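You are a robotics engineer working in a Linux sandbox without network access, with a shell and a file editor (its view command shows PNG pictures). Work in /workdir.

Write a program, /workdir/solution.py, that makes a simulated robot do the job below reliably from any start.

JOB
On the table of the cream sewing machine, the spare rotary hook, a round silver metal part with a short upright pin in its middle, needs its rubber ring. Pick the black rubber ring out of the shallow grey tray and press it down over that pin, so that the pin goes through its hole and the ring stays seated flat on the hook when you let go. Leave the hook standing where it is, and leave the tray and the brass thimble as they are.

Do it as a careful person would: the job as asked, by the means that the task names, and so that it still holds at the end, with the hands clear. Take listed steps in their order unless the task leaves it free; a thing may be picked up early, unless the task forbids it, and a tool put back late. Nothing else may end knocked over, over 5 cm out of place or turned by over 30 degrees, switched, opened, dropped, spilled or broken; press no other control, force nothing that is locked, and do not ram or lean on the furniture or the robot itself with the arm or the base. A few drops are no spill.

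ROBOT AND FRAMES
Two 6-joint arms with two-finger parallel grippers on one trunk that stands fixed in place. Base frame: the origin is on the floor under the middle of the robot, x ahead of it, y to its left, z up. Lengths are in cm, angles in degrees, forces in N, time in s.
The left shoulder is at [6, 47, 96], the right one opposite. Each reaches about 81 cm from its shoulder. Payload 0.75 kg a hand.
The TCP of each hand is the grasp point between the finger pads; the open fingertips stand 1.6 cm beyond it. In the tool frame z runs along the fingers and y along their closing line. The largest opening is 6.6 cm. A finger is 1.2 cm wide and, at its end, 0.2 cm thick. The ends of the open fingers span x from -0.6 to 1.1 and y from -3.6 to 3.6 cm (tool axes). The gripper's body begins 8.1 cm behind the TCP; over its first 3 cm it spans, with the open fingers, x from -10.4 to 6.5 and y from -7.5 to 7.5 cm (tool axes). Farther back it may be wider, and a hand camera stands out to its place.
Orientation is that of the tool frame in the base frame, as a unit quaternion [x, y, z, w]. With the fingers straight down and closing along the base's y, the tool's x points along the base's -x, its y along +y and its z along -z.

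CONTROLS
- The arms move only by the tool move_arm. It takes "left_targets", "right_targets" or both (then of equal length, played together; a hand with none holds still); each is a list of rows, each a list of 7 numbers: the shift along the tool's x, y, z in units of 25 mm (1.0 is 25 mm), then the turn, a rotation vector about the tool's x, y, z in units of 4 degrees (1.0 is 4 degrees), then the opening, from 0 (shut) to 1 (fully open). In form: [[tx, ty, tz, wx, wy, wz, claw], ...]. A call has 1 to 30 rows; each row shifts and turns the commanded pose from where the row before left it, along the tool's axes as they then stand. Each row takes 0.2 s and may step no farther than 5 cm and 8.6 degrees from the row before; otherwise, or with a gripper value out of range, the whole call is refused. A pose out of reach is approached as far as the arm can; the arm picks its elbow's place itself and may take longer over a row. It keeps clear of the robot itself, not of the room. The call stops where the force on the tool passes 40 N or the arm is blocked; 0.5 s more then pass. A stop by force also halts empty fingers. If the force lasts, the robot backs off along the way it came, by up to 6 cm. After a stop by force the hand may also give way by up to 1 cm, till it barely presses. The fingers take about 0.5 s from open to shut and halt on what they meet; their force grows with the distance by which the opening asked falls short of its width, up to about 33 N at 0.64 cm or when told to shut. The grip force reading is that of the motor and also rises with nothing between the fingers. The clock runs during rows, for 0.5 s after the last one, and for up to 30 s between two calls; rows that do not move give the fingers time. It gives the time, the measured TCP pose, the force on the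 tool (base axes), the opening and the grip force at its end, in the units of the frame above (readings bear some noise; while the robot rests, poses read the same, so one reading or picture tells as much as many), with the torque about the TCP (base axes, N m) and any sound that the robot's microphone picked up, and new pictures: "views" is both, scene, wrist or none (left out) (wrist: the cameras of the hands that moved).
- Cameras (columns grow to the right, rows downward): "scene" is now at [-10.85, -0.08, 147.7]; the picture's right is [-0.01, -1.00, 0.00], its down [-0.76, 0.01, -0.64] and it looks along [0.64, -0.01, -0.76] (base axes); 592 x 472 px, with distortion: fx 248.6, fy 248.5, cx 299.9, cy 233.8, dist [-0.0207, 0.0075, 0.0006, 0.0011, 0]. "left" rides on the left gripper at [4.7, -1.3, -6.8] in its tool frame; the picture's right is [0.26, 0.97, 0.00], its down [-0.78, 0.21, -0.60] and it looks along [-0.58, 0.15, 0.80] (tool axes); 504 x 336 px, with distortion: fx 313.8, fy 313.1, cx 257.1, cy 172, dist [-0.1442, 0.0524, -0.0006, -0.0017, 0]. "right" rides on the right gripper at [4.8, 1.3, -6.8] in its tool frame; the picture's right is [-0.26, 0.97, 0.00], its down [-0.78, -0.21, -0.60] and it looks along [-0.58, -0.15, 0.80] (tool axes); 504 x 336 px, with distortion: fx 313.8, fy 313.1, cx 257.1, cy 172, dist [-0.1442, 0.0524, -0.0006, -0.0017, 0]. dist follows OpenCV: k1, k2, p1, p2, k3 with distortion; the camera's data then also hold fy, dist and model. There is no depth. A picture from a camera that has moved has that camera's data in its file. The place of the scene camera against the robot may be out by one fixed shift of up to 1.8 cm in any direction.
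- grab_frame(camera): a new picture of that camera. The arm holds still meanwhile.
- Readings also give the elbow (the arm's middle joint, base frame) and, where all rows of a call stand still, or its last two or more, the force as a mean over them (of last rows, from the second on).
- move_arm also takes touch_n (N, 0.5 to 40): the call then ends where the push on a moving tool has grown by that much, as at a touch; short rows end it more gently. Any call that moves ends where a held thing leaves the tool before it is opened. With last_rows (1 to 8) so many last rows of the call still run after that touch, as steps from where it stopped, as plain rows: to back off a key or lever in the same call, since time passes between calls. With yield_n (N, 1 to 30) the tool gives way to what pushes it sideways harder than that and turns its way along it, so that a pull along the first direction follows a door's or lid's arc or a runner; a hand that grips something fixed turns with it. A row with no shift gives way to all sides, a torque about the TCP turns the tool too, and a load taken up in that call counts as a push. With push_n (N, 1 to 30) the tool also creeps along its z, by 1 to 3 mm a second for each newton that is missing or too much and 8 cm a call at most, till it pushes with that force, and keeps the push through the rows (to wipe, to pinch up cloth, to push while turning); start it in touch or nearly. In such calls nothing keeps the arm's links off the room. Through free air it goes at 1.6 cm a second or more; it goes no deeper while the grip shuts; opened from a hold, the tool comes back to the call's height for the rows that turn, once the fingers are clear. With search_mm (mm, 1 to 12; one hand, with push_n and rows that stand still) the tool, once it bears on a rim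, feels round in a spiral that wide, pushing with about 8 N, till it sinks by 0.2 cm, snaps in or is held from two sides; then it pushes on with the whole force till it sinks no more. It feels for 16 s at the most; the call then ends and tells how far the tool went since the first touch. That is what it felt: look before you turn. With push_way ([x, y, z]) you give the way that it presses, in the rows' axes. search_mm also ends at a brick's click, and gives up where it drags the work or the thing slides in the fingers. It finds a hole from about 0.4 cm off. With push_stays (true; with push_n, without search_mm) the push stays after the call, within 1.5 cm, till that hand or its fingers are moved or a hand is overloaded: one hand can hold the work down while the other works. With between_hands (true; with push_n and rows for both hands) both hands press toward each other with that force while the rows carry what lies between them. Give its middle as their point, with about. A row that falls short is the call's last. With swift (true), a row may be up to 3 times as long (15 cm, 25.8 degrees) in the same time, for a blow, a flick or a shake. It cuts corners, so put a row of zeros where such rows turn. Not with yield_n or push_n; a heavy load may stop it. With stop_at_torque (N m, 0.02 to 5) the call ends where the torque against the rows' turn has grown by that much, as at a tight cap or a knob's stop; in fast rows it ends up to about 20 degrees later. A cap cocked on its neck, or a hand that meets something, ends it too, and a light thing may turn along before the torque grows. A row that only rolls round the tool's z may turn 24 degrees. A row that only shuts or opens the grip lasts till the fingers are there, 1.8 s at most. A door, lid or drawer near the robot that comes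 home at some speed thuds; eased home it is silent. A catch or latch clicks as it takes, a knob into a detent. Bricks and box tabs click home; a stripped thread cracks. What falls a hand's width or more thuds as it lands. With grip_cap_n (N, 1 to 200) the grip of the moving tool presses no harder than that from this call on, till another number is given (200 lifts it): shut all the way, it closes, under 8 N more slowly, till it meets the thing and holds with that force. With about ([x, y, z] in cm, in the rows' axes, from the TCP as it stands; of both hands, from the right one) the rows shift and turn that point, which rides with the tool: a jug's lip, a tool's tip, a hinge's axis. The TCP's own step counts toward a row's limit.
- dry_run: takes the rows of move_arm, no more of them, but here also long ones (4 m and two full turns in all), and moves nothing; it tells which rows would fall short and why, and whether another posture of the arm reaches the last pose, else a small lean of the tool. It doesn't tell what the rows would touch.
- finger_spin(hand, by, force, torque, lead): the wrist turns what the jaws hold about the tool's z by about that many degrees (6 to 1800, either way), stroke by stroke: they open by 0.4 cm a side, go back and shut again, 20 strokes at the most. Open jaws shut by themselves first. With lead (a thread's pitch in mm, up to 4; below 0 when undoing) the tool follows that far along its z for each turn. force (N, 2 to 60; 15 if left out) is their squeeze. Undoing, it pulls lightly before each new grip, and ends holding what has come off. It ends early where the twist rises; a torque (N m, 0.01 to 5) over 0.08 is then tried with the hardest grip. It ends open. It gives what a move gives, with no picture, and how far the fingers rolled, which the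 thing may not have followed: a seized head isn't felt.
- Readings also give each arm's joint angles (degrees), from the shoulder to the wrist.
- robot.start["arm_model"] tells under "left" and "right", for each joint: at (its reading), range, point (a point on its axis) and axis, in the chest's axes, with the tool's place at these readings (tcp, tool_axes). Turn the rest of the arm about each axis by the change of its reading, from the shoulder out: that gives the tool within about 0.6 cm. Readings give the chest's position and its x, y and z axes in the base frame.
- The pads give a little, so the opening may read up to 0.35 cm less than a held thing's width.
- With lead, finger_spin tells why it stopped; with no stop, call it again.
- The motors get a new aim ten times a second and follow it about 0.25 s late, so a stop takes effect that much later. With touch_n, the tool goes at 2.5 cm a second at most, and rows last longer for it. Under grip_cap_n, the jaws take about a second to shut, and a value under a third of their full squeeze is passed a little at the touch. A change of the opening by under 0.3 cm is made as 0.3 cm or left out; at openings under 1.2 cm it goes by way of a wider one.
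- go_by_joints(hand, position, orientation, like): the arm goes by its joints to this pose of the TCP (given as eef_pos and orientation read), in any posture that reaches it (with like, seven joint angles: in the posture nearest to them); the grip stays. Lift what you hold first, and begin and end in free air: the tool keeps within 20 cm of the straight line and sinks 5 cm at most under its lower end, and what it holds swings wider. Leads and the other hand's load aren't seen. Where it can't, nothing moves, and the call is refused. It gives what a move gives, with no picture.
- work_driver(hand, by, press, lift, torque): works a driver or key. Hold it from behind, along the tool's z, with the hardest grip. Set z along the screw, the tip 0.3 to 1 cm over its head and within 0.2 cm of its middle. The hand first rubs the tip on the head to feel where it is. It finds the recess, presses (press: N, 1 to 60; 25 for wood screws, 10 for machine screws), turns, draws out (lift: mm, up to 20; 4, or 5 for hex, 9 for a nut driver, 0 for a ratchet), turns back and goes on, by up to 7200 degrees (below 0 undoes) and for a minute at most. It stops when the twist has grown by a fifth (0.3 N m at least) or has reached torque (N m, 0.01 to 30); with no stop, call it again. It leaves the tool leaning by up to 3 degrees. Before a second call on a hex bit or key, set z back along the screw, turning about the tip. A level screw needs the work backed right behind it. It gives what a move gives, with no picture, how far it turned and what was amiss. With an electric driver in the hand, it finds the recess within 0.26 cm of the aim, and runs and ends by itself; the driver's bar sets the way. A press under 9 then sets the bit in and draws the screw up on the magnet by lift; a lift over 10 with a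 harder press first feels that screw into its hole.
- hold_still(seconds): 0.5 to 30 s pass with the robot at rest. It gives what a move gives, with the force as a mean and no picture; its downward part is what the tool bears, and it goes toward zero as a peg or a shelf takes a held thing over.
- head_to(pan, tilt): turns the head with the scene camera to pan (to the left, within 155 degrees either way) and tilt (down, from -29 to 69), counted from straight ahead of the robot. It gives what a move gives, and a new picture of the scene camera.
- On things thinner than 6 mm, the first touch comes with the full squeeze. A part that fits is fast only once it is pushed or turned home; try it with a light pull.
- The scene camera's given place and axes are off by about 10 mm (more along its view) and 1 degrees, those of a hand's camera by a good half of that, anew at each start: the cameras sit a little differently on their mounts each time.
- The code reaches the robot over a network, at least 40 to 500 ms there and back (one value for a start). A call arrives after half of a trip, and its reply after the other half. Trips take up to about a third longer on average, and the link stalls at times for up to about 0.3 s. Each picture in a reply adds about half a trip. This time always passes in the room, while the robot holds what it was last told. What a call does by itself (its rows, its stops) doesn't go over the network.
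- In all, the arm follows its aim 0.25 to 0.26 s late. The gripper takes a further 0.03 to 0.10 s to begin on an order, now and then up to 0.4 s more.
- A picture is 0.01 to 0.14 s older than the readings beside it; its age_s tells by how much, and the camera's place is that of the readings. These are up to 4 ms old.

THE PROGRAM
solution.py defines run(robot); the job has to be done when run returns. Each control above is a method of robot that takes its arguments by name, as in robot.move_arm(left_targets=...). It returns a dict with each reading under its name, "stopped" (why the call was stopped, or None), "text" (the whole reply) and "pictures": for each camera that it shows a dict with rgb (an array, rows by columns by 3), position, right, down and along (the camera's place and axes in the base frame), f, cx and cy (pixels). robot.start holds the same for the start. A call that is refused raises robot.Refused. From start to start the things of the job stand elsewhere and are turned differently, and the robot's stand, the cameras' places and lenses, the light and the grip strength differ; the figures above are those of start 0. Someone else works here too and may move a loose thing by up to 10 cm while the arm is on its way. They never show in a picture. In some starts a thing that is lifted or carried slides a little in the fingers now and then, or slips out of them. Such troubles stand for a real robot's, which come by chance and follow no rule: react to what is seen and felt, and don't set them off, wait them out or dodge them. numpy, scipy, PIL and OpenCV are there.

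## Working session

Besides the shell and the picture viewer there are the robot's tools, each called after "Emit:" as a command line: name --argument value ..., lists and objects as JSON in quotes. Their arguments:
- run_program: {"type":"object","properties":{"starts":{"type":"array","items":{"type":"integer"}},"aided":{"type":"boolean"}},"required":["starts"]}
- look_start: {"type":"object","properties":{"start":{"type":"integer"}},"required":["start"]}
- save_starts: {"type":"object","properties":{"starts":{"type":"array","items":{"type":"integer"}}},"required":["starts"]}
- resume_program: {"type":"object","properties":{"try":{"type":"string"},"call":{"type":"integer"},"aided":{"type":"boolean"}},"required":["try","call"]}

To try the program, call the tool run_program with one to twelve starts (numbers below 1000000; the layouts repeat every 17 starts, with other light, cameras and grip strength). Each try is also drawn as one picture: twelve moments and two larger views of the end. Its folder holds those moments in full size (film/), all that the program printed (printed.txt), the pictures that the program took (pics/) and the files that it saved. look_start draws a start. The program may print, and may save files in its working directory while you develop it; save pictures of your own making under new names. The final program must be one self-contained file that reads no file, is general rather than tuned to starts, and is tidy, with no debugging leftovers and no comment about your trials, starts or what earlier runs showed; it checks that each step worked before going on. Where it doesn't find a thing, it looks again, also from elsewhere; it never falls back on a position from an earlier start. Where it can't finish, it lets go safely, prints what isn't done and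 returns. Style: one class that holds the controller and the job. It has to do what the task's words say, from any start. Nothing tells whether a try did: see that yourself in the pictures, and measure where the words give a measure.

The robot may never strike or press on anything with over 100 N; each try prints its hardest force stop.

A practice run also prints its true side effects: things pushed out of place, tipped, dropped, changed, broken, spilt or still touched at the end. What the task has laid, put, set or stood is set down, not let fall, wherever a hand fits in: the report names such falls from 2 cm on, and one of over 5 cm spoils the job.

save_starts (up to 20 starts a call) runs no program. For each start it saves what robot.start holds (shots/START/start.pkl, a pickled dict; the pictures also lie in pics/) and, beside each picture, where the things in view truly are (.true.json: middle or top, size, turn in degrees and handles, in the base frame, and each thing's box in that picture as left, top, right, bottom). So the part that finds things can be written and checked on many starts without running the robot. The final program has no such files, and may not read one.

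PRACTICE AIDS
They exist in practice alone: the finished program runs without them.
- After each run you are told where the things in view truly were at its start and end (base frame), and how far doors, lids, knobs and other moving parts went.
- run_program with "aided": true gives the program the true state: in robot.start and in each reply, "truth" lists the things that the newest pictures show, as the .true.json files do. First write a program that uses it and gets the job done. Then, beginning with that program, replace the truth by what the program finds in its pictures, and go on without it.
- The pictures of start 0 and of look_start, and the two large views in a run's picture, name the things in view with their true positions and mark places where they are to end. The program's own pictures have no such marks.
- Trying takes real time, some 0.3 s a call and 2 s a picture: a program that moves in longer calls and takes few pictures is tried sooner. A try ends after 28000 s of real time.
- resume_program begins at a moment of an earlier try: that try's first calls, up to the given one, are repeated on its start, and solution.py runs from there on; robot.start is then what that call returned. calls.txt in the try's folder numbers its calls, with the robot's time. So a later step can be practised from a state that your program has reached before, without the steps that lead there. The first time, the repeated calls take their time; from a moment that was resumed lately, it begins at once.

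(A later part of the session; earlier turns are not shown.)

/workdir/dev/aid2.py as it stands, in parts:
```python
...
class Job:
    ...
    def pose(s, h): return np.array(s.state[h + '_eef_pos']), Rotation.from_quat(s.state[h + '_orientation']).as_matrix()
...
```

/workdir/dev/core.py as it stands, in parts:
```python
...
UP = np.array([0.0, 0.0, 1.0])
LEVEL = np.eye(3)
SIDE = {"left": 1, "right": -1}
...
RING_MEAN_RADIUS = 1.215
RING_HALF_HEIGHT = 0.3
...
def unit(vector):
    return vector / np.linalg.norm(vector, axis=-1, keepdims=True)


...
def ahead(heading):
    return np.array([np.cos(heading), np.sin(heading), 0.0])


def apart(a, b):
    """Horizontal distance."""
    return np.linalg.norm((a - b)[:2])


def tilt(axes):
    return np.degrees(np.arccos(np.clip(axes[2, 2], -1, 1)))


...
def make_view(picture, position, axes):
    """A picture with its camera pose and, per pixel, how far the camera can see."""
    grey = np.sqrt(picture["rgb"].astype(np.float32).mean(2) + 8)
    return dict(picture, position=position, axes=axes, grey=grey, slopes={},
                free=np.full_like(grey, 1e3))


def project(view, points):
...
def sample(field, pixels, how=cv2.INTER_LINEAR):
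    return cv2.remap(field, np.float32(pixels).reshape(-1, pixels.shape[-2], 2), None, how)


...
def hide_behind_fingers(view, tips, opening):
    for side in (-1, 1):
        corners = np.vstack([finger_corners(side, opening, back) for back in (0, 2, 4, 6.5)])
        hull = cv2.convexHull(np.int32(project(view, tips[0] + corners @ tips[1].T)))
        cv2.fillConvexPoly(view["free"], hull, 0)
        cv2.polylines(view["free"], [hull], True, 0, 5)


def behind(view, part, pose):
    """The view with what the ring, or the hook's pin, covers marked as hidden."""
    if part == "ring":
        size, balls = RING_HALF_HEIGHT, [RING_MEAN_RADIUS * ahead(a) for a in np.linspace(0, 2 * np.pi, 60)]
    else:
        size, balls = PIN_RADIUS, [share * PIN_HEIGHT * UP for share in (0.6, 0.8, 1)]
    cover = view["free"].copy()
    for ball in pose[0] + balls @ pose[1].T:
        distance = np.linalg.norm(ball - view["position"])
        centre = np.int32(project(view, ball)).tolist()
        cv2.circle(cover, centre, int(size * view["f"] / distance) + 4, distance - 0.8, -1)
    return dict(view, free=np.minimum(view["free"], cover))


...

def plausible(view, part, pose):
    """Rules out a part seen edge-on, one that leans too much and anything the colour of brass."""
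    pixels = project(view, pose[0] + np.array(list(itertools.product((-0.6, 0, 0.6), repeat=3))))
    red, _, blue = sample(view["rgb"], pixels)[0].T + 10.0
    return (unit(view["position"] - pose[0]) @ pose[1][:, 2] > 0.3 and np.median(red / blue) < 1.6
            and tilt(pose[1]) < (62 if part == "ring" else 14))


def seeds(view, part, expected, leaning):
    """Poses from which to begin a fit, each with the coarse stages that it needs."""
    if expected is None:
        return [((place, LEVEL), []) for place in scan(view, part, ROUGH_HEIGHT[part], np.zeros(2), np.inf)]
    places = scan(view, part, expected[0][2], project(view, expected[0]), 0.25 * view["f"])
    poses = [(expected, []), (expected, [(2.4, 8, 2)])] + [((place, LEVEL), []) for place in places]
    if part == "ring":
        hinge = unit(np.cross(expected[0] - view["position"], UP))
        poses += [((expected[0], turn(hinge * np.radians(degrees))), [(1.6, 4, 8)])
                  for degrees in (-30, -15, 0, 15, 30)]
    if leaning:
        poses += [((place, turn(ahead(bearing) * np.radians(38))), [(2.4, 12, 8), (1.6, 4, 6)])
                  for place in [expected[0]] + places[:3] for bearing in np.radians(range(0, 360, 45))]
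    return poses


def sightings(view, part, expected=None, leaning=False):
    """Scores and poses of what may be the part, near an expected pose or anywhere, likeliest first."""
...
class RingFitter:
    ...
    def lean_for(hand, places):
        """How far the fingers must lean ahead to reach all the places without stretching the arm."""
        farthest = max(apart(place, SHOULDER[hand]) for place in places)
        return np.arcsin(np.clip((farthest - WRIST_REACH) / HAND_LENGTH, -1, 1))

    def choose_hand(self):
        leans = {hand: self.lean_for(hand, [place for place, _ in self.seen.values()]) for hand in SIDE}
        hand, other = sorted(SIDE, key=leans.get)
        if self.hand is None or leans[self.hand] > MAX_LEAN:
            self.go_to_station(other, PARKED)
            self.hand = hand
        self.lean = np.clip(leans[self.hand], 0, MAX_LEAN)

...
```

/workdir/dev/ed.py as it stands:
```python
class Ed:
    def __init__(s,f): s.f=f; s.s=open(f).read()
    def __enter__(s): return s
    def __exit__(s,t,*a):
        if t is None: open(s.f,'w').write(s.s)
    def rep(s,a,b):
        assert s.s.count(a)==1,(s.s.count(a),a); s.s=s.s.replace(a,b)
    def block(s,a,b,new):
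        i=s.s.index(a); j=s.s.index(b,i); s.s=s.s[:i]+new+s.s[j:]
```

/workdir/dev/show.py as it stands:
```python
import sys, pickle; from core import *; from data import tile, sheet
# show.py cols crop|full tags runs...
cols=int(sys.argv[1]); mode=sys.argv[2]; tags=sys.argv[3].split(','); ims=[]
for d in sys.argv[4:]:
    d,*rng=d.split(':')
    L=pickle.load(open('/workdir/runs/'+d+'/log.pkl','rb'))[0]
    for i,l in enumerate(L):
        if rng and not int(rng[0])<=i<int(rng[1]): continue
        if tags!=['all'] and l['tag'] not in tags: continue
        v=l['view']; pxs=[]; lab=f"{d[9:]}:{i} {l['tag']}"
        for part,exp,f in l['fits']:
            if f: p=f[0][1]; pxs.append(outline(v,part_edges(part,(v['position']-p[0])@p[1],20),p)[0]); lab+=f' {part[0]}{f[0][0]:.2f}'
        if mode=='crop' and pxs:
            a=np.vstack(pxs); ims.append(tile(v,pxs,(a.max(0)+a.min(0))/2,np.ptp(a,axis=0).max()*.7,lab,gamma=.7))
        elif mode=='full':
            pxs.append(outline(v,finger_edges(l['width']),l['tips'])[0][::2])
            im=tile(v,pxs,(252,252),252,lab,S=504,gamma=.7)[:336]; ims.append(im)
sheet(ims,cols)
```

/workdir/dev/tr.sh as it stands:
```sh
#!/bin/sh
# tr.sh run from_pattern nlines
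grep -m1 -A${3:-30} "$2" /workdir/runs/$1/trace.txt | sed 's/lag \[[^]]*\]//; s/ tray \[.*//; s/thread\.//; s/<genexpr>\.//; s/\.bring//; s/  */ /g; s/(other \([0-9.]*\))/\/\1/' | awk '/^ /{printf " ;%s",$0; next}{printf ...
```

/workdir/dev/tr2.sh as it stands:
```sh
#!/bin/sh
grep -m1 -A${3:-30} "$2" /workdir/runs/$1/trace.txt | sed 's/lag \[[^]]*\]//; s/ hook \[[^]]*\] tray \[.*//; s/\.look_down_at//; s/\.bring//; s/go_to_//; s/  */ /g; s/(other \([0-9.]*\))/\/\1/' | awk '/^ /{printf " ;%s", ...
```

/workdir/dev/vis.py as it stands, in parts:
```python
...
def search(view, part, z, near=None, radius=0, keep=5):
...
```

View /tmp/a.png

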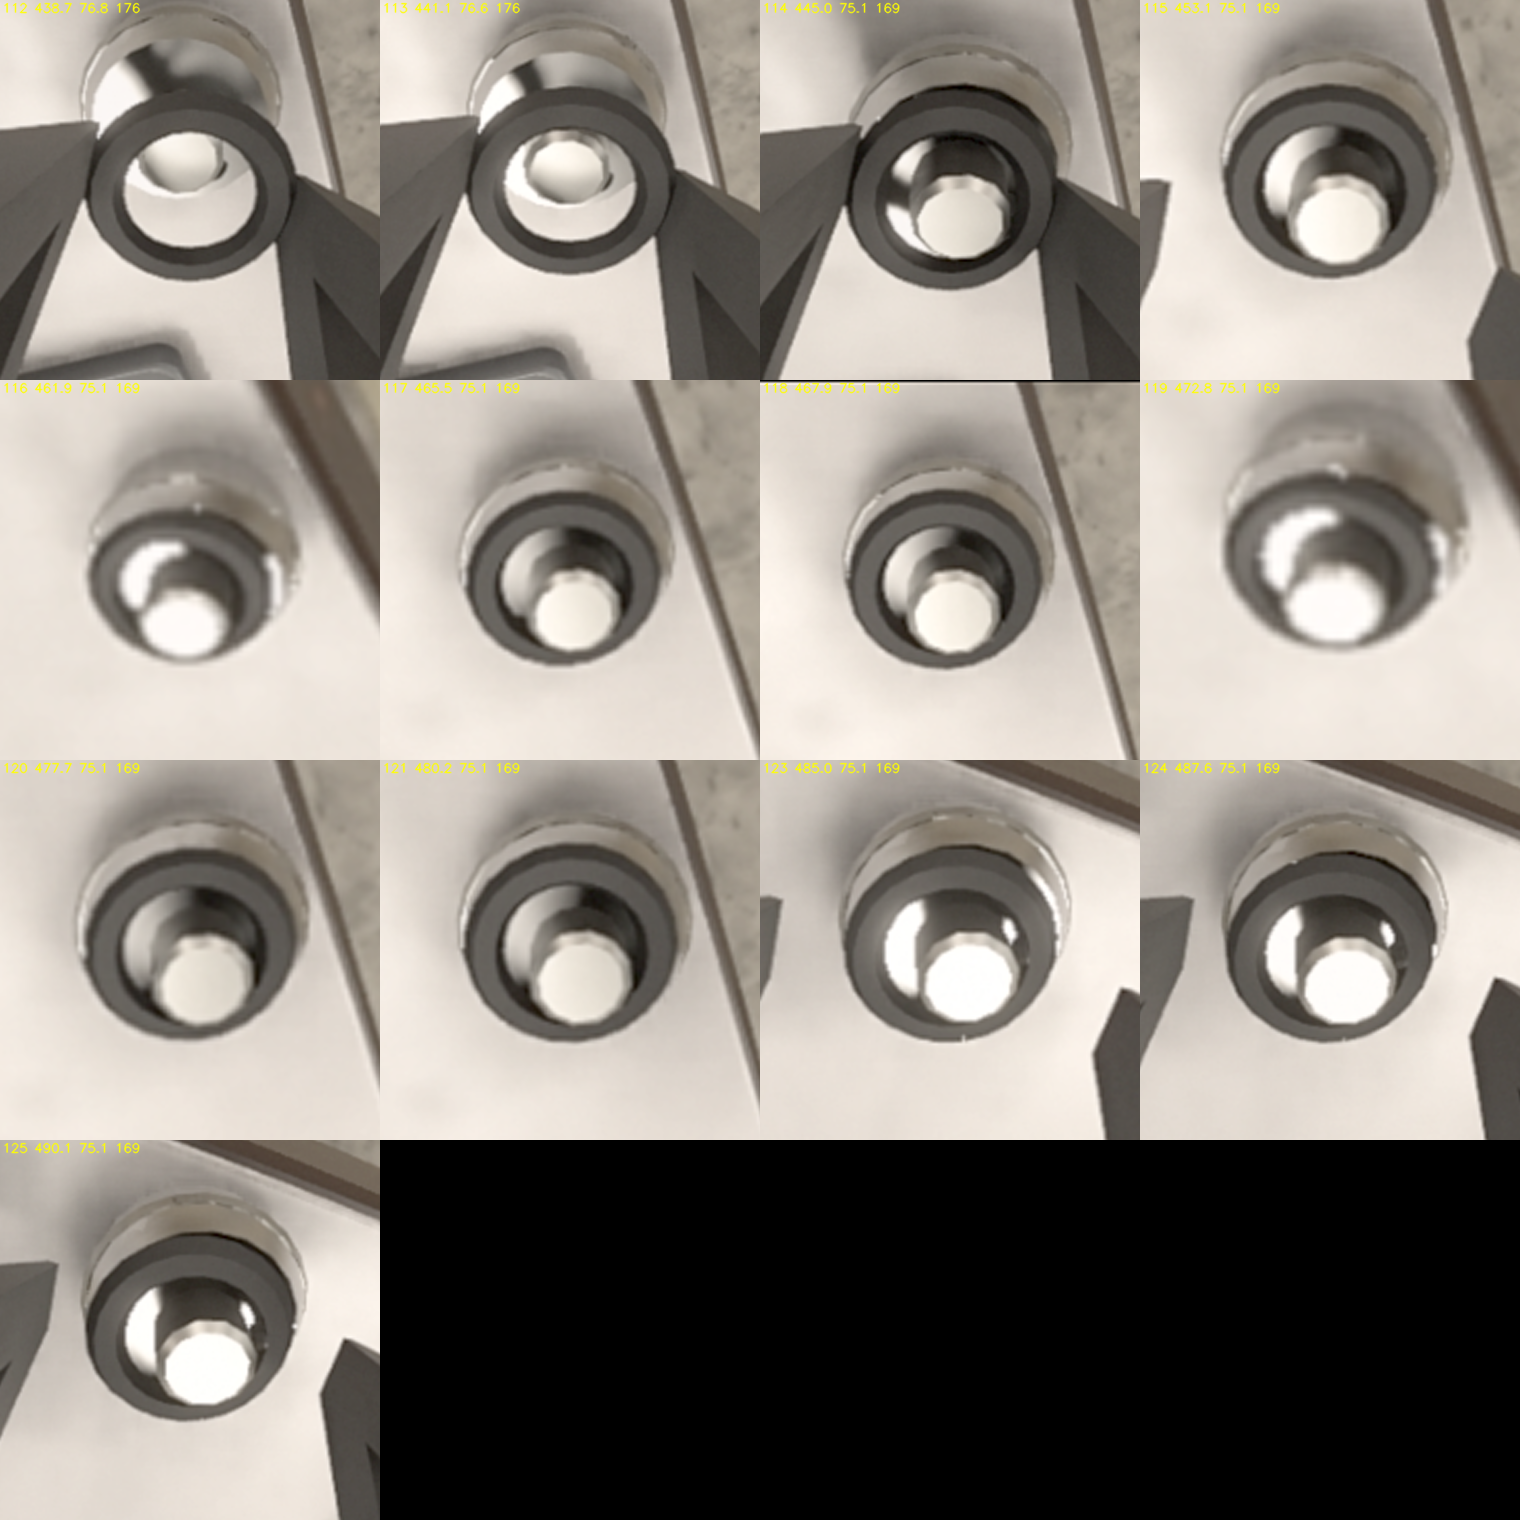

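```bash
cd /workdir/dev && python - <<'EOF'
import pickle
L=pickle.load(open('/workdir/runs/021_start8/log.pkl','rb'))[0]
print([(l['t'], l['T']['tyre'] is L[i-1]['T']['tyre'], l['T']['hook'] is L[i-1]['T']['hook']) for i,l in enumerate(L) if 438<l['t']<495])
EOF
grep -n "CASE\|RECOVER\|ATTEMPT" ../runs/021_start9/trace.txt | tr '\n' ';'; ./tr.sh 021_start9 "RECOVER on rim out" 100 | cut -c1-230
```

```text
[(438.7, False, False), (441.1, False, False), (445.0, False, False), (453.1, True, True), (461.9, True, True), (465.5, True, True), (467.9, True, True), (472.8, True, True), (477.7, True, True), (480.2, True, True), (480.2, True, True), (485.0, True, True), (487.6, True, True), (490.1, True, True)]
1:CASE by rim;31:RECOVER by rim;60:ATTEMPT the ring could not be brought over the pin left 11.825823981308632;110:ATTEMPT None left 13.200882794653943;113:CASE on rim in;137:RECOVER on rim in;198:ATTEMPT None left 0.0;201:CASE on rim out;229:RECOVER on rim out;261:ATTEMPT the ring could not be gripped left 5.057091474994955;289:ATTEMPT the ring sits askew in the fingers left 5.936242914957629;314:ATTEMPT the ring sits askew in the fingers left 6.212254818862408;338:ATTEMPT the ring sits askew in the fingers left 6.741916303879565;354:ATTEMPT the ring could not be made out from close by left 20.518790363274476;356:CASE corner;387:RECOVER corner;417:ATTEMPT the ring could not be gripped left 5.695371339920357;442:ATTEMPT the ring could not be gripped left 6.932945399748644;466:ATTEMPT the ring could not be gripped left 8.206231736284236;493:ATTEMPT the ring could not be gripped left 9.759948707143892;517:ATTEMPT the ring could not be gripped left 11.742739280695432;
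RECOVER on rim out
336.2 l survey.go_to_station.rise [43.35 3.36 80.91] err [ 0.01 -0.03 0.31] F 15 -7 w 3.66 
340.6 l survey.go_to_station [28.26 31.97 97.68] err [-0.12 0.07 -0.32] F 13 1 w 6.56 
342.6 l survey.go_to_station [31.22 24.33 96.06] err [-0.05 0.08 0.06] F 6 -1 w 6.56 | ring [43.2, 2.1, 73.9] 29 hook [39.4, 11.4] ; ring 0.54 /0.38 [-10.7 5.9]
345.7 r survey.go_to_station [ 31.43 -24.11 95.92] err [ 0.17 0.14 -0.08] F 14 -5 w 6.59 | ring [43.2, 2.1, 73.9] 29 hook [39.4, 11.4] ; ring 0.56 /0.27 [-17.4 -4.1]
348.9 r choose_hand.go_to_station [ 28.44 -31.81 97.97] err [ 0.05 0.1 -0.03] F 12 1 w 6.59 
351.3 l inspect.look_down_at [30.94 21.27 87.21] err [ 0.05 -0.05 0.13] F 7 7 w 6.56 | ring [43.2, 2.1, 73.9] 29 hook [39.4, 11.4] ; hook 0.79 /0.00
354.9 l inspect.look_down_at [37.36 14.92 81.82] err [-0.02 -0.09 0.11] F 15 1 w 6.56 | ring [43.2, 2.1, 73.9] 29 hook [39.4, 11.4] ; hook 0.75 /0.17
357.3 l inspect.look_down_at [38.54 13.83 78.58] err [ 0.12 0.04 -0.09] F 15 4 w 6.56 | ring [43.2, 2.1, 73.9] 29 hook [39.4, 11.4] ; hook 0.79 /0.31
360.3 l inspect.look_down_at [35.33 10.84 85.54] err [-0.12 -0.02 -0.06] F 8 -7 w 6.56 | ring [43.2, 2.1, 73.9] 29 hook [39.4, 11.4] ; ring 0.55 /0.24 [-22.9 1.3] ; ring 0.63 /0.24 [43.27 3.66 73.37] [-26. 0.]
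365.1 l inspect.look_down_at [41.6 5.41 80.31] err [-0.16 -0.01 -0.06] F 23 2 w 6.56 | ring [43.2, 2.1, 73.9] 29 hook [39.4, 11.4] ; ring 0.77 /0.18 [-27.8 7. ]
367.6 l inspect.look_down_at [42.68 4.51 77.54] err [ 0.13 -0. 0.03] F 21 3 w 6.56 | ring [43.2, 2.1, 73.9] 29 hook [39.4, 11.4] ; ring 0.70 /0.09 [-26.7 5.3]| ring [43.2, 2.1, 73.9] 29 hook [39.4, 11.4]
371.8 l straddle [42.83 3.95 75.31] err [-0.15 0.31 -0.09] F 22 4 w 4.18 | ring [43.2, 2.1, 73.9] 29 hook [39.4, 11.4] ; ring 0.91 /0.05 [-27.8 1.7] in hand [-0.52 -0.29 1.62] corner 1.83
374.4 l straddle [43.42 3.19 74.35] err [ 0.23 -0.34 0.04] F 25 3 w 4.18 | ring [43.2, 2.1, 73.9] 29 hook [39.4, 11.4] ; ring 0.91 /0.37 [-25.8 0.5] in hand [0.19 0.19 0.54] corner 0.81
377.1 l straddle [43.36 3.37 73.8 ] err [-0.04 -0.02 0.23] F 20 5 w 4.18 | ring [43.2, 2.1, 73.9] 29 hook [39.4, 11.4] ; ring 0.89 /0.30 [-26.6 -0.6] in hand [-0. 0.03 0.03] corner 0.29
379.1 l straddle [43.38 3.36 73.8 ] err [-0.04 -0.02 0.26] F 9 9 w 4.18 | ring [43.3, 2.1, 73.9] 29 hook [39.4, 11.4] ; ring 0.89 /0.36 [-27.2 0.3] in hand [-0.01 0.04 0.04] corner 0.30
381.0 l straddle [43.6 3.1 73.79] err [ 0.14 -0.28 0.26] F 26 6 w 4.18 | ring [43.4, 2.0, 73.9] 28 hook [39.4, 11.4] ; ring 0.89 /0.26 [-27.2 -1. ] in hand [0.11 0.11 0.05] corner 0.31
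387.9 l grip.set_jaws [43.69 3.08 73.8 ] F 8 8 w 2.56 
ATTEMPT the ring could not be gripped left 5.057091474994955
389.5 l put_back.let_go.set_jaws [43.67 3.05 73.81] F 5 4 w 3.65 
391.5 l put_back.let_go.rise [43.57 3.06 76.41] err [-0.1 0.01 0.1 ] F 8 -8 w 3.66 
393.9 l survey.go_to_station.rise [43.52 3.01 80.66] err [-0.05 -0.05 0.06] F 9 -8 w 3.66 
398.3 l survey.go_to_station [28.27 31.83 97.73] err [-0.11 -0.08 -0.27] F 13 1 w 6.56 
400.3 l survey.go_to_station [31.31 24.25 96.17] err [0.04 0. 0.17] F 14 -4 w 6.56 | ring [43.4, 1.8, 73.9] 28 hook [39.4, 11.4] ; ring 0.63 /0.32 [-16.2 0.2]
402.8 r choose_hand.go_to_station [ 28.39 -31.82 98.03] err [0.01 0.08 0.03] F 12 1 w 6.59 
405.2 l inspect.look_down_at [31.28 21.17 86.56] err [ 0.19 -0.15 0.04] F 7 6 w 6.56 | ring [43.4, 1.8, 73.9] 28 hook [39.4, 11.4] ; hook 0.79 /0.00
408.8 l inspect.look_down_at [37.82 14.19 81.74] err [ 0.05 -0.06 0.17] F 16 0 w 6.56 | ring [43.4, 1.8, 73.9] 28 hook [39.4, 11.4] ; hook 0.77 /0.10
411.2 l inspect.look_down_at [38.76 13.25 78.26] err [ 0.1 -0.19 -0. ] F 15 4 w 6.56 | ring [43.4, 1.8, 73.9] 28 hook [39.4, 11.4] ; hook 0.74 /0.00
414.2 l inspect.look_down_at [34.73 11.9 85.62] err [-0.13 0.09 0.02] F 9 -8 w 6.56 | ring [43.4, 1.8, 73.9] 28 hook [39.4, 11.4] ; ring 0.60 /0.12 [-23.8 -2.1] ; ring 0.60 /0.12 [43.22 3.34 73.51] [-23.8 -2.1]
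419.3 l inspect.look_down_at [41.91 4.89 80.2 ] err [-0.06 0.09 -0.31] F 19 1 w 6.56 | ring [43.4, 1.8, 73.9] 28 hook [39.4, 11.4] ; ring 0.73 /0.14 [-26.1 0.6]
421.9 l inspect.look_down_at [42.63 4.21 77.79] err [-0.08 0.21 0.05] F 22 3 w 6.56 | ring [43.4, 1.8, 73.9] 28 hook [39.4, 11.4] ; ring 0.76 /0.11 [-26. 3.6]| ring [43.4, 1.8, 73.9] 28 hook [39.4, 11.4]
426.8 l straddle [43.27 3.05 75.45] err [ 0.27 -0.07 -0.02] F 19 3 w 4.18 | ring [43.4, 1.8, 73.9] 28 hook [39.4, 11.4] ; ring 0.89 /0.19 [-25.5 -5.6] in hand [0.03 0.04 1.76] corner 2.00
429.5 l straddle [43.3 3.13 74.39] err [0.03 0.05 0.12] F 19 5 w 4.18 | ring [43.4, 1.8, 73.9] 28 hook [39.4, 11.4] ; ring 0.86 /0.12 [-26.5 -5.2] in hand [-0.14 -0.11 0.72] corner 0.95
432.5 l straddle [43.51 3.12 73.32] err [-0.06 0.09 -0.15] F 25 5 w 4.18 | ring [43.4, 1.8, 73.9] 28 hook [39.4, 11.4] ; ring 0.83 /0.22 [-25.6 -5.5] in hand [-0.06 -0.12 -0.39] corner -0.14
435.2 l grip.set_jaws [43.53 3.03 73.33] F 19 5 w 2.99 
ATTEMPT the ring sits askew in the fingers left 5.936242914957629
437.2 l put_back.rise [43.74 2.82 76.96] err [ 0.21 -0.21 0.32] F 14 -8 w 2.99 
439.2 l put_back.let_go.set_jaws [43.76 2.85 76.98] F 2 1 w 3.7 
441.2 l put_back.let_go.rise [43.56 2.98 79.24] err [-0.2 0.13 -0.24] F 8 -8 w 3.7 
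442.6 l inspect.rise [43.57 2.95 79.63] err [ 0.01 -0.03 -0.06] F 9 -8 w 3.7 
447.0 l inspect.look_down_at [31.02 21.32 86.67] err [ 0. 0.01 -0.02] F 10 -4 w 6.59 | ring [43.7, 1.9, 74.0] 35 hook [39.4, 11.4] ; hook 0.65 /0.00
450.1 l inspect.look_down_at [36.63 16.12 80.91] err [-0.12 0.13 0.12] F 12 4 w 6.59 | ring [43.7, 1.9, 74.0] 35 hook [39.4, 11.4] ; hook 0.76 /0.00
452.6 l inspect.look_down_at [38.05 14.79 78.21] err [ 0.1 0.08 -0.1 ] F 13 5 w 6.59 | ring [43.7, 1.9, 74.0] 35 hook [39.4, 11.4] ; hook 0.76 /0.42
455.6 l inspect.look_down_at [41.21 9.94 85.22] err [-0.06 -0.12 -0.01] F 18 -0 w 6.59 | ring [43.7, 1.9, 74.0] 35 hook [39.4, 11.4] ; ring 0.41 /0.18 [-16.7 7.6] ; ring 0.63 /0.18 [43.95 3.4 73.52] [-31.6 -1.9]
459.6 l inspect.look_down_at [41.19 6.71 80.43] err [-0.05 0.19 -0.09] F 16 4 w 6.59 | ring [43.7, 1.9, 74.0] 35 hook [39.4, 11.4] ; ring 0.68 /0.19 [-32.1 -2.1]
462.1 l inspect.look_down_at [42.36 5.26 77.55] err [-0.09 -0.06 -0.06] F 16 5 w 6.59 | ring [43.7, 1.9, 74.0] 35 hook [39.4, 11.4] ; ring 0.69 /0.25 [-31.4 -2. ]| ring [43.7, 1.9, 74.0] 35 hook [39.4, 11.4]
466.9 l straddle [43.7 3.44 75.29] err [ 0.1 -0.04 -0.06] F 27 3 w 4.19 | ring [43.7, 1.9, 74.0] 35 hook [39.4, 11.4] ; ring 0.86 /0.07 [-29.4 -4.4] in hand [ 0.05 -0.31 1.44] corner 1.69
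469.4 l straddle [43.53 3.34 74.46] err [-0.12 0.2 0.03] F 26 5 w 4.19 | ring [43.7, 1.9, 74.0] 35 hook [39.4, 11.4] ; ring 0.83 /0.01 [-29.7 -5.5] in hand [-0.24 -0.26 0.63] corner 0.85
472.4 l straddle [43.99 2.94 73.76] err [ 0.1 -0.15 0.12] F 22 4 w 4.19 | ring [43.7, 1.9, 74.0] 34 hook [39.4, 11.4] ; ring 0.82 /0.21 [-28.9 -5. ] in hand [ 0.13 0.13 -0.13] corner 0.13
474.8 l grip.set_jaws [44.1 2.95 73.75] F 19 4 w 2.93 
ATTEMPT the ring sits askew in the fingers left 6.212254818862408
476.8 l put_back.rise [44.18 2.79 76.81] err [ 0.08 -0.16 0.18] F 14 -7 w 2.93 
478.8 l put_back.let_go.set_jaws [44.2 2.81 76.82] F 3 2 w 3.73 
480.8 l put_back.let_go.rise [44.02 2.89 79.07] err [-0.18 0.08 -0.26] F 8 -8 w 3.73 
485.2 l inspect.look_down_at [31.46 21.37 86.4 ] err [ 0.18 -0.11 0.14] F 13 -5 w 6.59 | ring [43.8, 1.7, 74.0] 36 hook [39.4, 11.4] ; hook 0.62 /0.00
488.4 l inspect.look_down_at [36.72 15.93 80.88] err [-0.15 0.19 0.11] F 14 4 w 6.59 | ring [43.8, 1.7, 74.0] 36 hook [39.4, 11.4] ; hook 0.74 /0.17
490.8 l inspect.look_down_at [38.02 14.64 78.3 ] err [ 0.09 -0.06 -0.03] F 14 4 w 6.59 | ring [43.8, 1.7, 74.0] 36 hook [39.4, 11.4] ; hook 0.77 /0.39
493.8 l inspect.look_down_at [41.37 10.08 85.17] err [ 0.1 0.02 -0.06] F 17 0 w 6.59 | ring [43.8, 1.7, 74.0] 36 hook [39.4, 11.4] ; ring 0.45 /0.11 [-17. 1.7] ; ring 0.64 /0.11 [44. 3.15 73.63] [-32.8 -1.5]
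497.9 l inspect.look_down_at [41.22 6.37 80.57] err [-0.07 0.1 -0.06] F 17 3 w 6.59 | ring [43.8, 1.7, 74.0] 36 hook [39.4, 11.4] ; ring 0.68 /0.13 [-32.9 -3.4]
500.4 l inspect.look_down_at [42.46 5.08 77.66] err [-0.01 -0.02 -0.04] F 18 4 w 6.59 | ring [43.8, 1.7, 74.0] 36 hook [39.4, 11.4]
```

```bash
cd /workdir/dev && nproc && cat > t14.py <<'EOF'
import os; os.environ['OMP_NUM_THREADS']='1'; os.environ['OPENBLAS_NUM_THREADS']='1'
import pickle, glob; from core import *
from multiprocessing import Pool
cv2.setNumThreads(1)
np.set_printoptions(precision=2,suppress=True,linewidth=200)
def mk(l):
    v=l['view']; v=make_view(v,v['position'],v['axes']); hide_behind_fingers(v,l['tips'],l['width']); return v
def shade(v,p):
    c=lambda r,h: project(v,p[0]+np.array([r*ahead(a)+h*UP for a in np.linspace(0,2*np.pi,48)])@p[1].T)
    g=v['rgb'].astype(np.float32).mean(2)
    top=sample(g,c(1.215,.3))[0]; out=sample(g,c(2.6,-.3))[0]
    return np.percentile(top,75), np.percentile(top,25), np.percentile(out,75), np.percentile(g,90)
def job(d):
    L=pickle.load(open(d+'/log.pkl','rb'))[0]; out=[]; first=True
    for i,l in enumerate(L):
        if not l['fits'] or not l['fits'][0][2]: continue
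        part,exp,f=l['fits'][0]
        if l['tag']=='carry': first=False
        if l['tag']=='inspect' and part=='hook' and first and f[0][0]>.45:
            v=mk(l); r=sightings(v,'ring',(f[0][1][0]+.3*UP,LEVEL))
            if r: out.append(('bare',d[14:],i,r[0][0],tilt(r[0][1][1]),*shade(v,r[0][1])))
        elif part=='ring' and l['tag'] in('seated','inspect','straddle','carry'):
            out.append((l['tag'],d[14:],i,f[0][0],tilt(f[0][1][1]),*shade(l['view'],f[0][1])))
    return out
R=sum(Pool(4).map(job,sorted(glob.glob('/workdir/runs/01[578]_*')+glob.glob('/workdir/runs/020*'))),[])
pickle.dump(R,open('/tmp/R.pkl','wb'))
for k in ('bare','seated','inspect','straddle','carry'):
    A=np.array([r[3:] for r in R if r[0]==k]); q=[0,2,10,50,90,98,100]
    print(k,len(A),'score',np.percentile(A[:,0],q),'top/out',np.percentile(A[:,2]/A[:,4],q),'top/bright',np.percentile(A[:,2]/A[:,5],q),'spread',np.percentile((A[:,2]-A[:,3])/A[:,5],q))
for r in R:
    if r[0]=='bare' and r[3]>.42: print(r[1:3],np.array(r[3:]), '%.2f'%(r[5]/r[8]))
EOF
time python t14.py
```

```text
2
bare 116 score [0.04 0.15 0.25 0.35 0.47 0.54 0.57] top/out [0.32 0.43 0.6  1.06 1.47 1.6  1.64] top/bright [0.18 0.38 0.52 1.06 1.45 1.57 1.64] spread [0.02 0.04 0.11 0.31 0.55 0.68 0.85]
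seated 37 score [0.58 0.64 0.7  0.77 0.82 0.85 0.85] top/out [0.18 0.18 0.2  0.24 0.27 0.29 0.3 ] top/bright [0.17 0.17 0.17 0.23 0.27 0.28 0.29] spread [0.01 0.01 0.01 0.03 0.06 0.1  0.14]
inspect 126 score [0.62 0.68 0.74 0.84 0.9  0.92 0.93] top/out [0.23 0.27 0.43 0.5  0.57 0.59 0.59] top/bright [0.15 0.18 0.21 0.24 0.26 0.28 0.29] spread [0.   0.   0.01 0.02 0.03 0.05 0.09]
straddle 129 score [0.56 0.62 0.68 0.82 0.88 0.9  0.93] top/out [0.24 0.27 0.41 0.49 0.6  0.63 0.66] top/bright [0.17 0.18 0.19 0.26 0.4  0.45 0.45] spread [0.01 0.02 0.03 0.05 0.09 0.12 0.13]
carry 177 score [0.37 0.54 0.66 0.81 0.92 0.94 0.95] top/out [0.14 0.16 0.18 0.21 0.26 0.28 0.63] top/bright [0.12 0.13 0.16 0.19 0.24 0.27 0.46] spread [0.01 0.02 0.03 0.05 0.07 0.12 0.36]
('015_start11', 2) [  0.47   8.5  251.4  175.56 201.33 208.67] 1.20
('015_start11', 13) [  0.51   5.66 241.12 191.36 188.31 192.33] 1.25
('015_start11', 14) [  0.46   6.26 254.33 193.31 196.   203.  ] 1.25
('015_start3', 2) [  0.57  30.38 254.69 251.31 170.23 176.33] 1.44
('015_start3', 3) [  0.47   5.44 239.27 189.76 154.73 157.67] 1.52
('015_start4', 2) [  0.43   9.16 254.71 232.74 227.66 222.33] 1.15
('015_start6', 8) [  0.44   4.62 250.88 170.61 183.36 187.67] 1.34
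('015_start7', 1) [  0.45   9.64 239.02 169.27 169.04 164.33] 1.45
('015_start7', 2) [  0.46   6.08 232.3  169.17 164.86 163.33] 1.42
('015_start7', 3) [  0.45   8.63 231.22 142.26 159.06 160.  ] 1.45
('017_start103', 2) [  0.52  33.89 254.79 157.38 172.5  177.33] 1.44
('017_start103', 3) [  0.52   6.01 238.51 184.52 148.35 158.33] 1.51
('017_start104', 2) [  0.46  19.31 235.16 117.96 183.63 188.33] 1.25
('017_start105', 2) [  0.56   8.52 253.85 214.76 165.14 162.33] 1.56
('017_start105', 3) [  0.5    7.17 237.04 162.95 152.06 148.67] 1.59
('017_start11', 2) [  0.47   6.5  253.47 181.49 200.75 208.67] 1.21
('017_start15', 5) [  0.43  17.   251.92 125.11 153.41 161.  ] 1.56
('018_start106', 2) [  0.54   8.01 253.53 216.4  167.01 162.67] 1.56
('018_start106', 3) [  0.54   5.32 254.11 226.88 162.99 162.  ] 1.57
('018_start108', 2) [  0.5    5.73 253.26 164.34 178.94 174.33] 1.45
('018_start108', 3) [  0.5    7.91 249.96 161.89 174.6  170.33] 1.47
('018_start109', 1) [  0.44   7.79 248.33 150.41 154.09 151.33] 1.64
('018_start109', 2) [  0.47   5.92 248.94 162.97 158.71 164.67] 1.51
('018_start109', 3) [  0.46   6.69 226.67 135.11 142.05 149.33] 1.52
('018_start113', 4) [  0.44   7.93 210.94 137.65 153.89 162.33] 1.30
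('018_start113', 14) [  0.48   8.82 227.96 145.91 158.56 167.33] 1.36
('020_start116', 9) [  0.47   3.44  72.06  50.05 141.48 169.67] 0.42
('020_start117', 5) [  0.44   2.93 254.75 174.58 179.92 185.67] 1.37
real	0m37.007s
user	1m5.767s
sys	0m5.101s
```

```bash
cd /workdir/dev && cat > e10.py <<'EOF'
from ed import Ed
with Ed('core.py') as e:
    e.block('def plausible(view', 'def seeds(', '''def plausible(view, part, pose):
    """Rules out a part seen edge-on, one that leans too much, brass, and a ring that is not dark."""
    if unit(view["position"] - pose[0]) @ pose[1][:, 2] < 0.3:
        return False
    if part == "ring":
        top = project(view, pose[0] + (circle(RING_MEAN_RADIUS) + RING_HALF_HEIGHT * UP) @ pose[1].T)
        return tilt(pose[1]) < 62 and np.median(sample(view["grey"], top)) < 0.84 * view["bright"]
    middle = project(view, pose[0] + np.array(list(itertools.product((-0.6, 0, 0.6), repeat=3))))
    red, _, blue = sample(view["rgb"], middle)[0].T + 10.0
    return tilt(pose[1]) < 14 and np.median(red / blue) < 1.6


''')
    e.block('def plausible(view', 'def seeds(', '''def plausible(view, part, pose):
    """Rules out brass, a part seen edge-on, one that leans too much and a ring that is not dark."""
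    middle = project(view, pose[0] + np.array(list(itertools.product((-0.6, 0, 0.6), repeat=3))))
    red, _, blue = sample(view["rgb"], middle)[0].T + 10.0
    if np.median(red / blue) > 1.6 or unit(view["position"] - pose[0]) @ pose[1][:, 2] < 0.3:
        return False
    if part == "hook":
        return tilt(pose[1]) < 14
    top = project(view, pose[0] + (circle(RING_MEAN_RADIUS) + RING_HALF_HEIGHT * UP) @ pose[1].T)
    return tilt(pose[1]) < 62 and np.median(sample(view["grey"], top)) < 0.84 * view["bright"]


''')
    e.rep('''def apart(a, b):''', '''def circle(radius):
    return radius * np.array([ahead(angle) for angle in np.linspace(0, 2 * np.pi, 60)])


def apart(a, b):''')
    e.rep('''RING_HALF_HEIGHT, [RING_MEAN_RADIUS * ahead(a) for a in np.linspace(0, 2 * np.pi, 60)]''', '''RING_HALF_HEIGHT, circle(RING_MEAN_RADIUS)''')
    e.rep('''slopes={},
                free=np''', '''slopes={},
                bright=np.percentile(grey, 90), free=np''')
    e.rep('''        leans = {hand: self.lean_for(hand, [place for place, _ in self.seen.values()]) for hand in SIDE}
''', '''        places = [place for place, _ in self.seen.values()] + ([] if self.rest is None else [self.rest])
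        leans = {hand: self.lean_for(hand, places) for hand in SIDE}
''')
EOF
python e10.py; python show.py 3 full all 021_start3:43:58; ./tr2.sh 021_start3 "RECOVER on hook" 45 | cut -c1-300
```

```text
RECOVER on hook
217.9 l survey.station.rise [32.95 13.02 80.37] err [-0.07 0.14 -0.23] F 9 -9 w 3.72 
221.7 l survey.station [27.98 31.76 97.83] err [-0.41 -0.14 -0.17] F 9 -9 w 6.59 
223.9 l survey.station [31.55 24.1 96.51] err [ 0.28 -0.15 0.51] F 13 -3 w 6.59 | ring [32.0, 13.3, 74.2] 49 ; ring 0.46 /0.23 [30.88 17.58 77.81] [11.9 -6.5]
227.8 r survey.station [ 31.27 -24.32 96.07] err [ 0. -0.07 0.07] F 15 -4 w 6.59 | ring [32.0, 13.3, 74.2] 49 ; ring 0.20 /0.18 [62.8 1.89 73.01] [ 0.4 -10.1]
231.6 l survey.station [22.79 17.73 95.81] err [-0.21 0.17 -0.19] F 11 -2 w 6.59 | ring [32.0, 13.3, 74.2] 49 ; ring 0.27 /0.20 [30.8 16.65 77.17] [ -0.6 -10.7]
235.8 r survey.station [ 22.79 -17.64 95.95] err [-0.21 -0.09 -0.05] F 15 -4 w 6.59 | ring [32.0, 13.3, 74.2] 49 ; ring 0.36 /0.36 [34.69 17.29 68.87] [ -2.2 -17.7]
241.0 l survey.station [35.28 34.01 98.06] err [0.04 0.03 0.06] F 14 -5 w 6.59 | ring [32.0, 13.3, 74.2] 49 ; ring 0.41 /0.31 [75.69 22.47 72.18] [0.8 7.1]
246.3 r survey.station [ 35.09 -33.63 98. ] err [-0.14 0.36 0. ] F 14 -5 w 6.59 | ring [32.0, 13.3, 74.2] 49 ; ring 0.50 /0.31 [ 76.38 -40.27 73.44] [-18.3 7.6]
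250.8 l survey.station [21.94 27.99 93.84] err [-0.13 0.14 -0.16] F 12 2 w 6.59 | ring [32.0, 13.3, 74.2] 49 ; ring 0.33 /0.31 [30.39 17.51 76.08] [ 7.7 -4.7]
255.4 r survey.station [ 22.28 -27.86 94.09] err [ 0.21 -0.01 0.09] F 13 1 w 6.59 | ring [32.0, 13.3, 74.2] 49 ; ring 0.31 /0.28 [48.91 28.22 65.33] [-7.7 -2.1]
259.3 l choose_hand.station [28.03 31.51 98.02] err [-0.36 -0.39 0.02] F 10 -4 w 6.59 
264.9 r inspect [26.24 4.08 87.03] err [-0.15 -0.01 -0.02] F 16 3 w 6.59 | ring [32.0, 13.3, 74.2] 49 ; hook 0.40 /0.28 [31.75 14.61 73.15] [-0.4 -9.1]
270.1 r inspect [20.03 10.44 86.93] err [ 0.21 -0.06 -0.11] F 24 0 w 6.59 | ring [32.0, 13.3, 74.2] 49 ; hook 0.36 /0.15 [31.57 13.54 73.37] [ 3.8 -2.7]
ATTEMPT the hook could not be made out from close by right 32.0
276.5 r survey.station [ 28.45 -31.86 97.86] err [ 0.06 0.04 -0.14] F 9 -8 w 6.59 
278.9 l survey.station [31.13 24.03 95.93] err [-0.14 -0.22 -0.07] F 15 -4 w 6.59 | ring [32.0, 13.3, 74.2] 49 ; hook 0.78 /0.43 [31.13 16.81 75.51] [-0.1 -4.9] ; ring 0.43 /0.21 [30.83 17.46 77.29] [14.2 -1.3]
284.1 r survey.station [ 31.43 -24.46 96.17] err [ 0.16 -0.21 0.17] F 13 -3 w 6.59 | ring [32.0, 13.3, 74.2] 49 ; hook 0.38 /0.37 [ 51.73 -48.41 69.11] [-7.1 -0.7] ; ring 0.36 /0.26 [ 54.08 -35.71 67.87] [16.7 -7.6]
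289.7 l survey.station [23.13 17.46 95.94] err [ 0.13 -0.09 -0.06] F 14 -4 w 6.59 | ring [32.0, 13.3, 74.2] 49 ; hook 0.74 /0.40 [31.76 16.26 74.99] [ 0.4 -5.4] ; ring 0.24 /0.07 [68.15 -9.89 71.75] [-4.1 1.5]
295.7 l choose_hand.station [28.3 31.92 98.01] err [-0.08 0.02 0.01] F 14 1 w 6.59 
301.2 r inspect [27. 5.15 86.44] err [-0.35 0.04 -0.16] F 17 3 w 6.59 | ring [32.0, 13.3, 74.2] 49 ; hook 0.40 /0.38 [34.57 15.34 69.13] [-3.6 -2.3]
306.2 r inspect [20.87 11.54 86.45] err [ 0.04 -0.03 -0.15] F 26 0 w 6.59 | ring [32.0, 13.3, 74.2] 49 ; hook 0.40 /0.27 [29.98 13.1 73.89] [6.6 9.9]
ATTEMPT the hook could not be made out from close by right 32.0
312.7 r survey.station [ 28.32 -31.78 98.07] err [-0.06 0.12 0.07] F 9 -6 w 6.59 
315.0 l survey.station [31.25 24.45 96.22] err [-0.02 0.2 0.22] F 12 -2 w 6.59 | ring [32.0, 13.3, 74.2] 49 ; hook 0.81 /0.41 [31.14 16.79 75.43] [-0.2 -5.1] ; ring 0.23 /0.00 [53.85 23.03 69.67] [ 2.9 -7.5]
320.2 r survey.station [ 31.54 -24.31 96.15] err [ 0.27 -0.06 0.15] F 14 -2 w 6.59 | ring [32.0, 13.3, 74.2] 49
```

View /tmp/a.png

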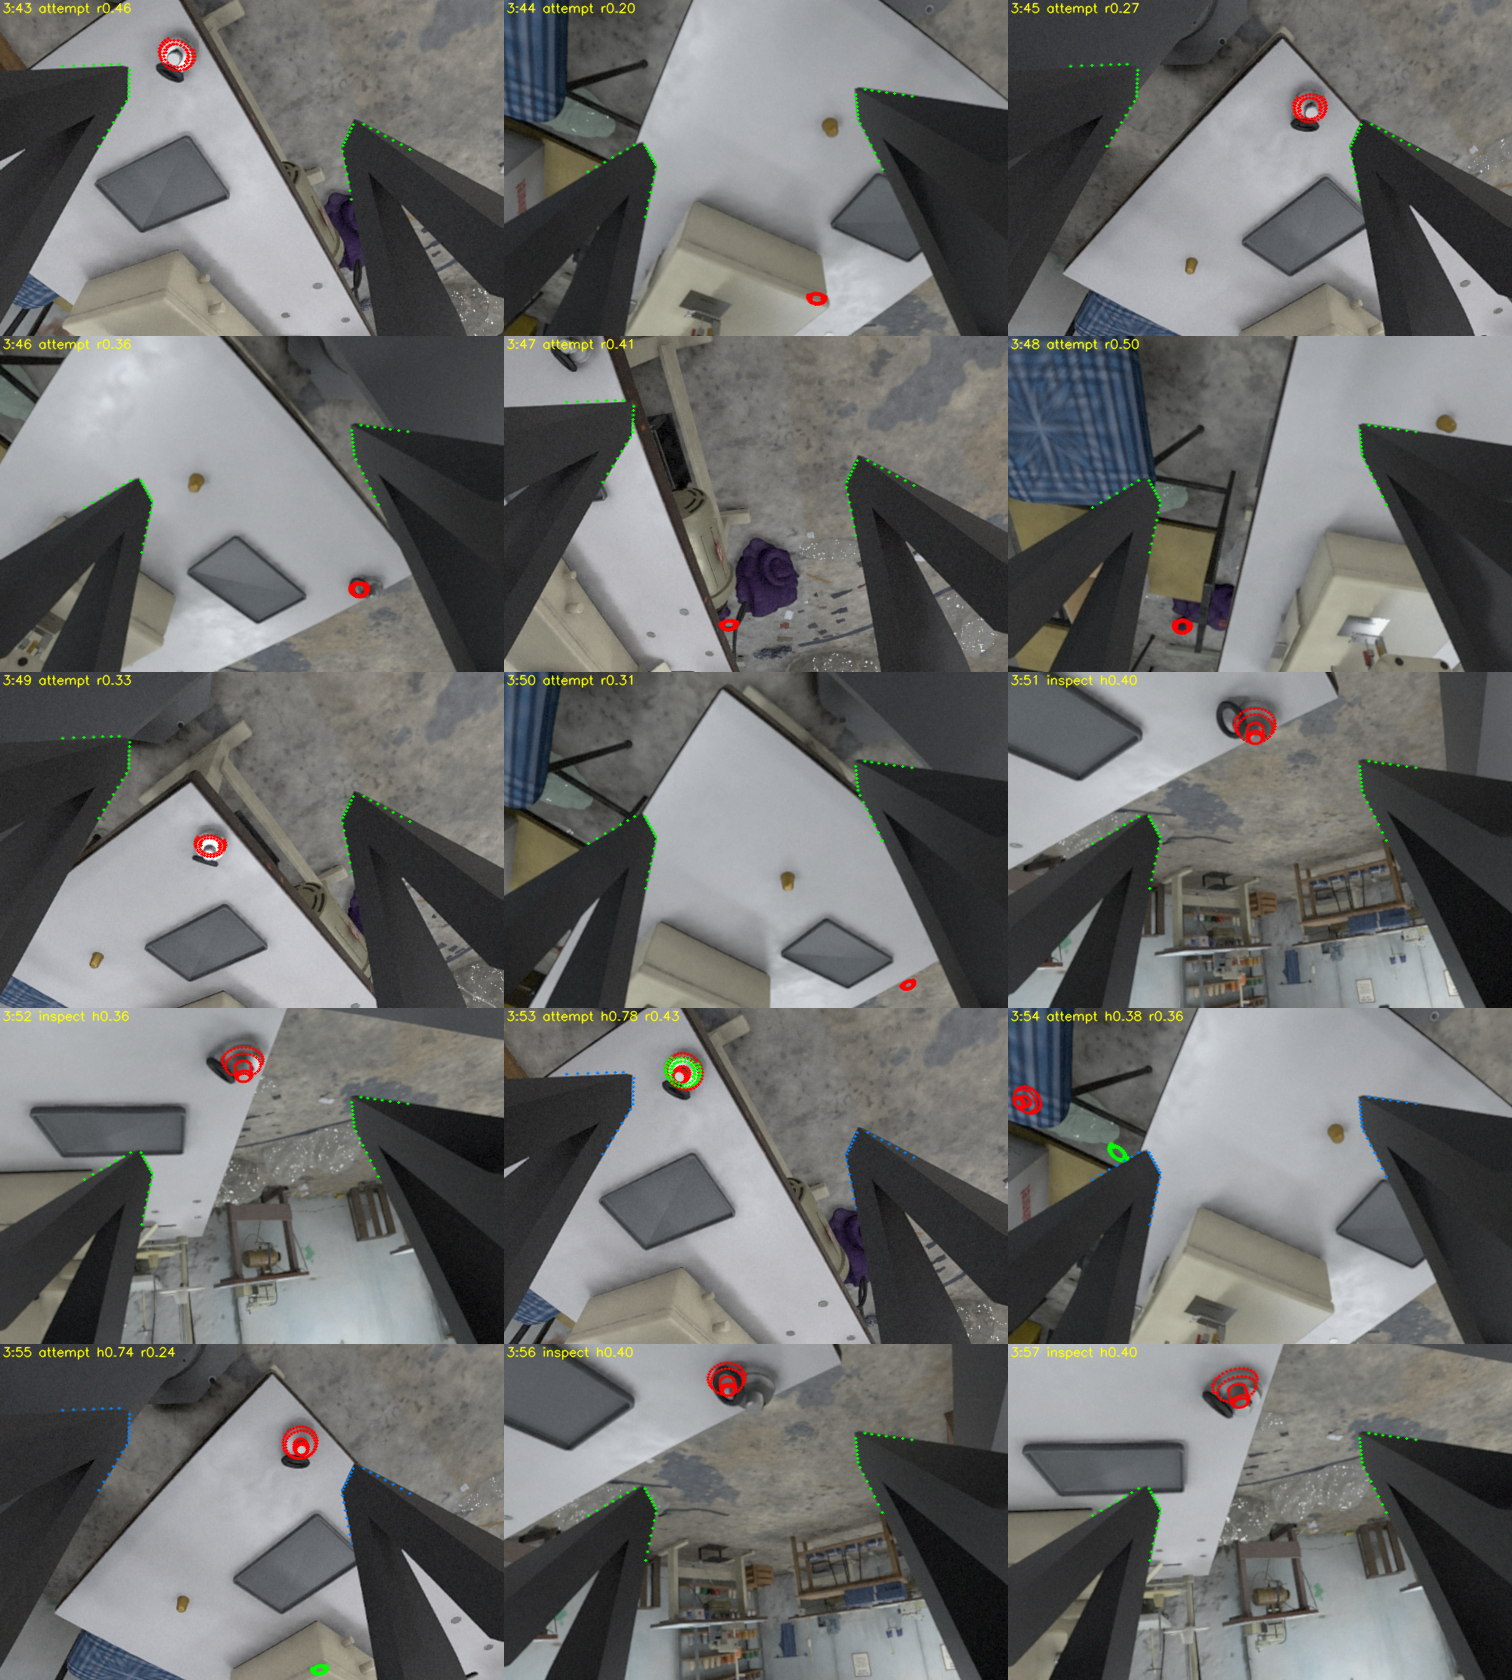

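```bash
cd /workdir/runs && python - <<'EOF'
import glob,re
tot=0
for f in sorted(glob.glob('*/trace.txt')):
    L=open(f).read().split('\n'); g=None; n=0
    for i,l in enumerate(L):
        if 'in hand' in l: last=l[l.index('in hand'):]
        if 'grip.set_jaws' in l: g=(float(l.split()[0]),re.search(r'w [\d.]+',l)[0],last); tot+=1; n+=1
        if 'left the tool' in l:
            nxt=next((x[x.index('| ring'):x.index('hook',x.index('| ring'))] for x in L[i:] if '| ring' in x),'')
            print(f[:-10],'grip#',n,l.split()[2][-24:],'dt %.1f'%(float(l.split()[0])-g[0]),re.search(r'row \d+',l)[0],g[1],re.sub(' +',' ',g[2])[:45],nxt)
print(tot,len(glob.glob('*/trace.txt')))
EOF
```

```text
015_start11 grip# 1 thread.rise dt 2.4 row 6 w 3.0 in hand [ 0.11 -0.2 -0.24] corner -0.03 | ring [50.0, 4.7, 73.7] 0 
015_start12 grip# 1 thread.rise dt 2.6 row 4 w 3.0 in hand [ 0.17 -0.08 -0.23] corner -0.02 | ring [52.9, -4.6, 73.7] 0 
018_start113 grip# 1 approach.rise dt 1.8 row 5 w 3.02 in hand [ 0.15 0. -0.13] corner 0.08 | ring [51.6, 5.3, 73.7] 0 
019_start12 grip# 2 approach.carry.bring dt 4.1 row 3 w 2.96 in hand [ 0.12 -0.05 -0.16] corner 0.10 | ring [45.3, -6.6, 73.3] 180 
019_start4 grip# 6 approach.carry.bring dt 6.6 row 16 w 2.69 in hand [ 0.1 0.07 -0.36] corner -0.11 | ring [34.6, 13.3, 73.8] 23 
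020_start116 grip# 1 thread.carry.bring dt 19.3 row 8 w 2.97 in hand [ 0.01 0.19 -0.15] corner 0.04 | ring [40.1, -0.5, 74.9] 0 
021_start12 grip# 7 approach.carry.bring dt 4.0 row 5 w 3.0 in hand [ 0.24 -0.11 -0.14] corner 0.12 | ring [47.1, -7.2, 73.3] 0 
021_start12 grip# 11 grip.set_jaws dt 0.0 row 1 w 1.29 in hand [-0.32 -0.14 0.08] corner 0.38 | ring [18.2, -1.6, 4.9] 180 
021_start8 grip# 5 put_back.bring dt 4.0 row 5 w 2.97 in hand [-0.11 0.05 -0.31] corner -0.01 | ring [38.4, 7.6, 73.3] 180 
021_start8 grip# 9 <genexpr>.place.rise dt 1.6 row 3 w 2.73 in hand [ 0.06 -0.08 -0.18] corner 0.12 | ring [37.4, 15.1, 75.1] 169 
021_start8 grip# 10 approach.rise dt 1.9 row 5 w 2.83 in hand [ 0.08 -0.07 -0.16] corner 0.14 | ring [37.4, 15.1, 75.1] 169 
021_start9 grip# 2 approach.rise dt 1.6 row 3 w 2.8 in hand [ 0.05 0.04 -0.13] corner 0.08 | ring [46.0, 0.5, 73.7] 0 
121 60
```

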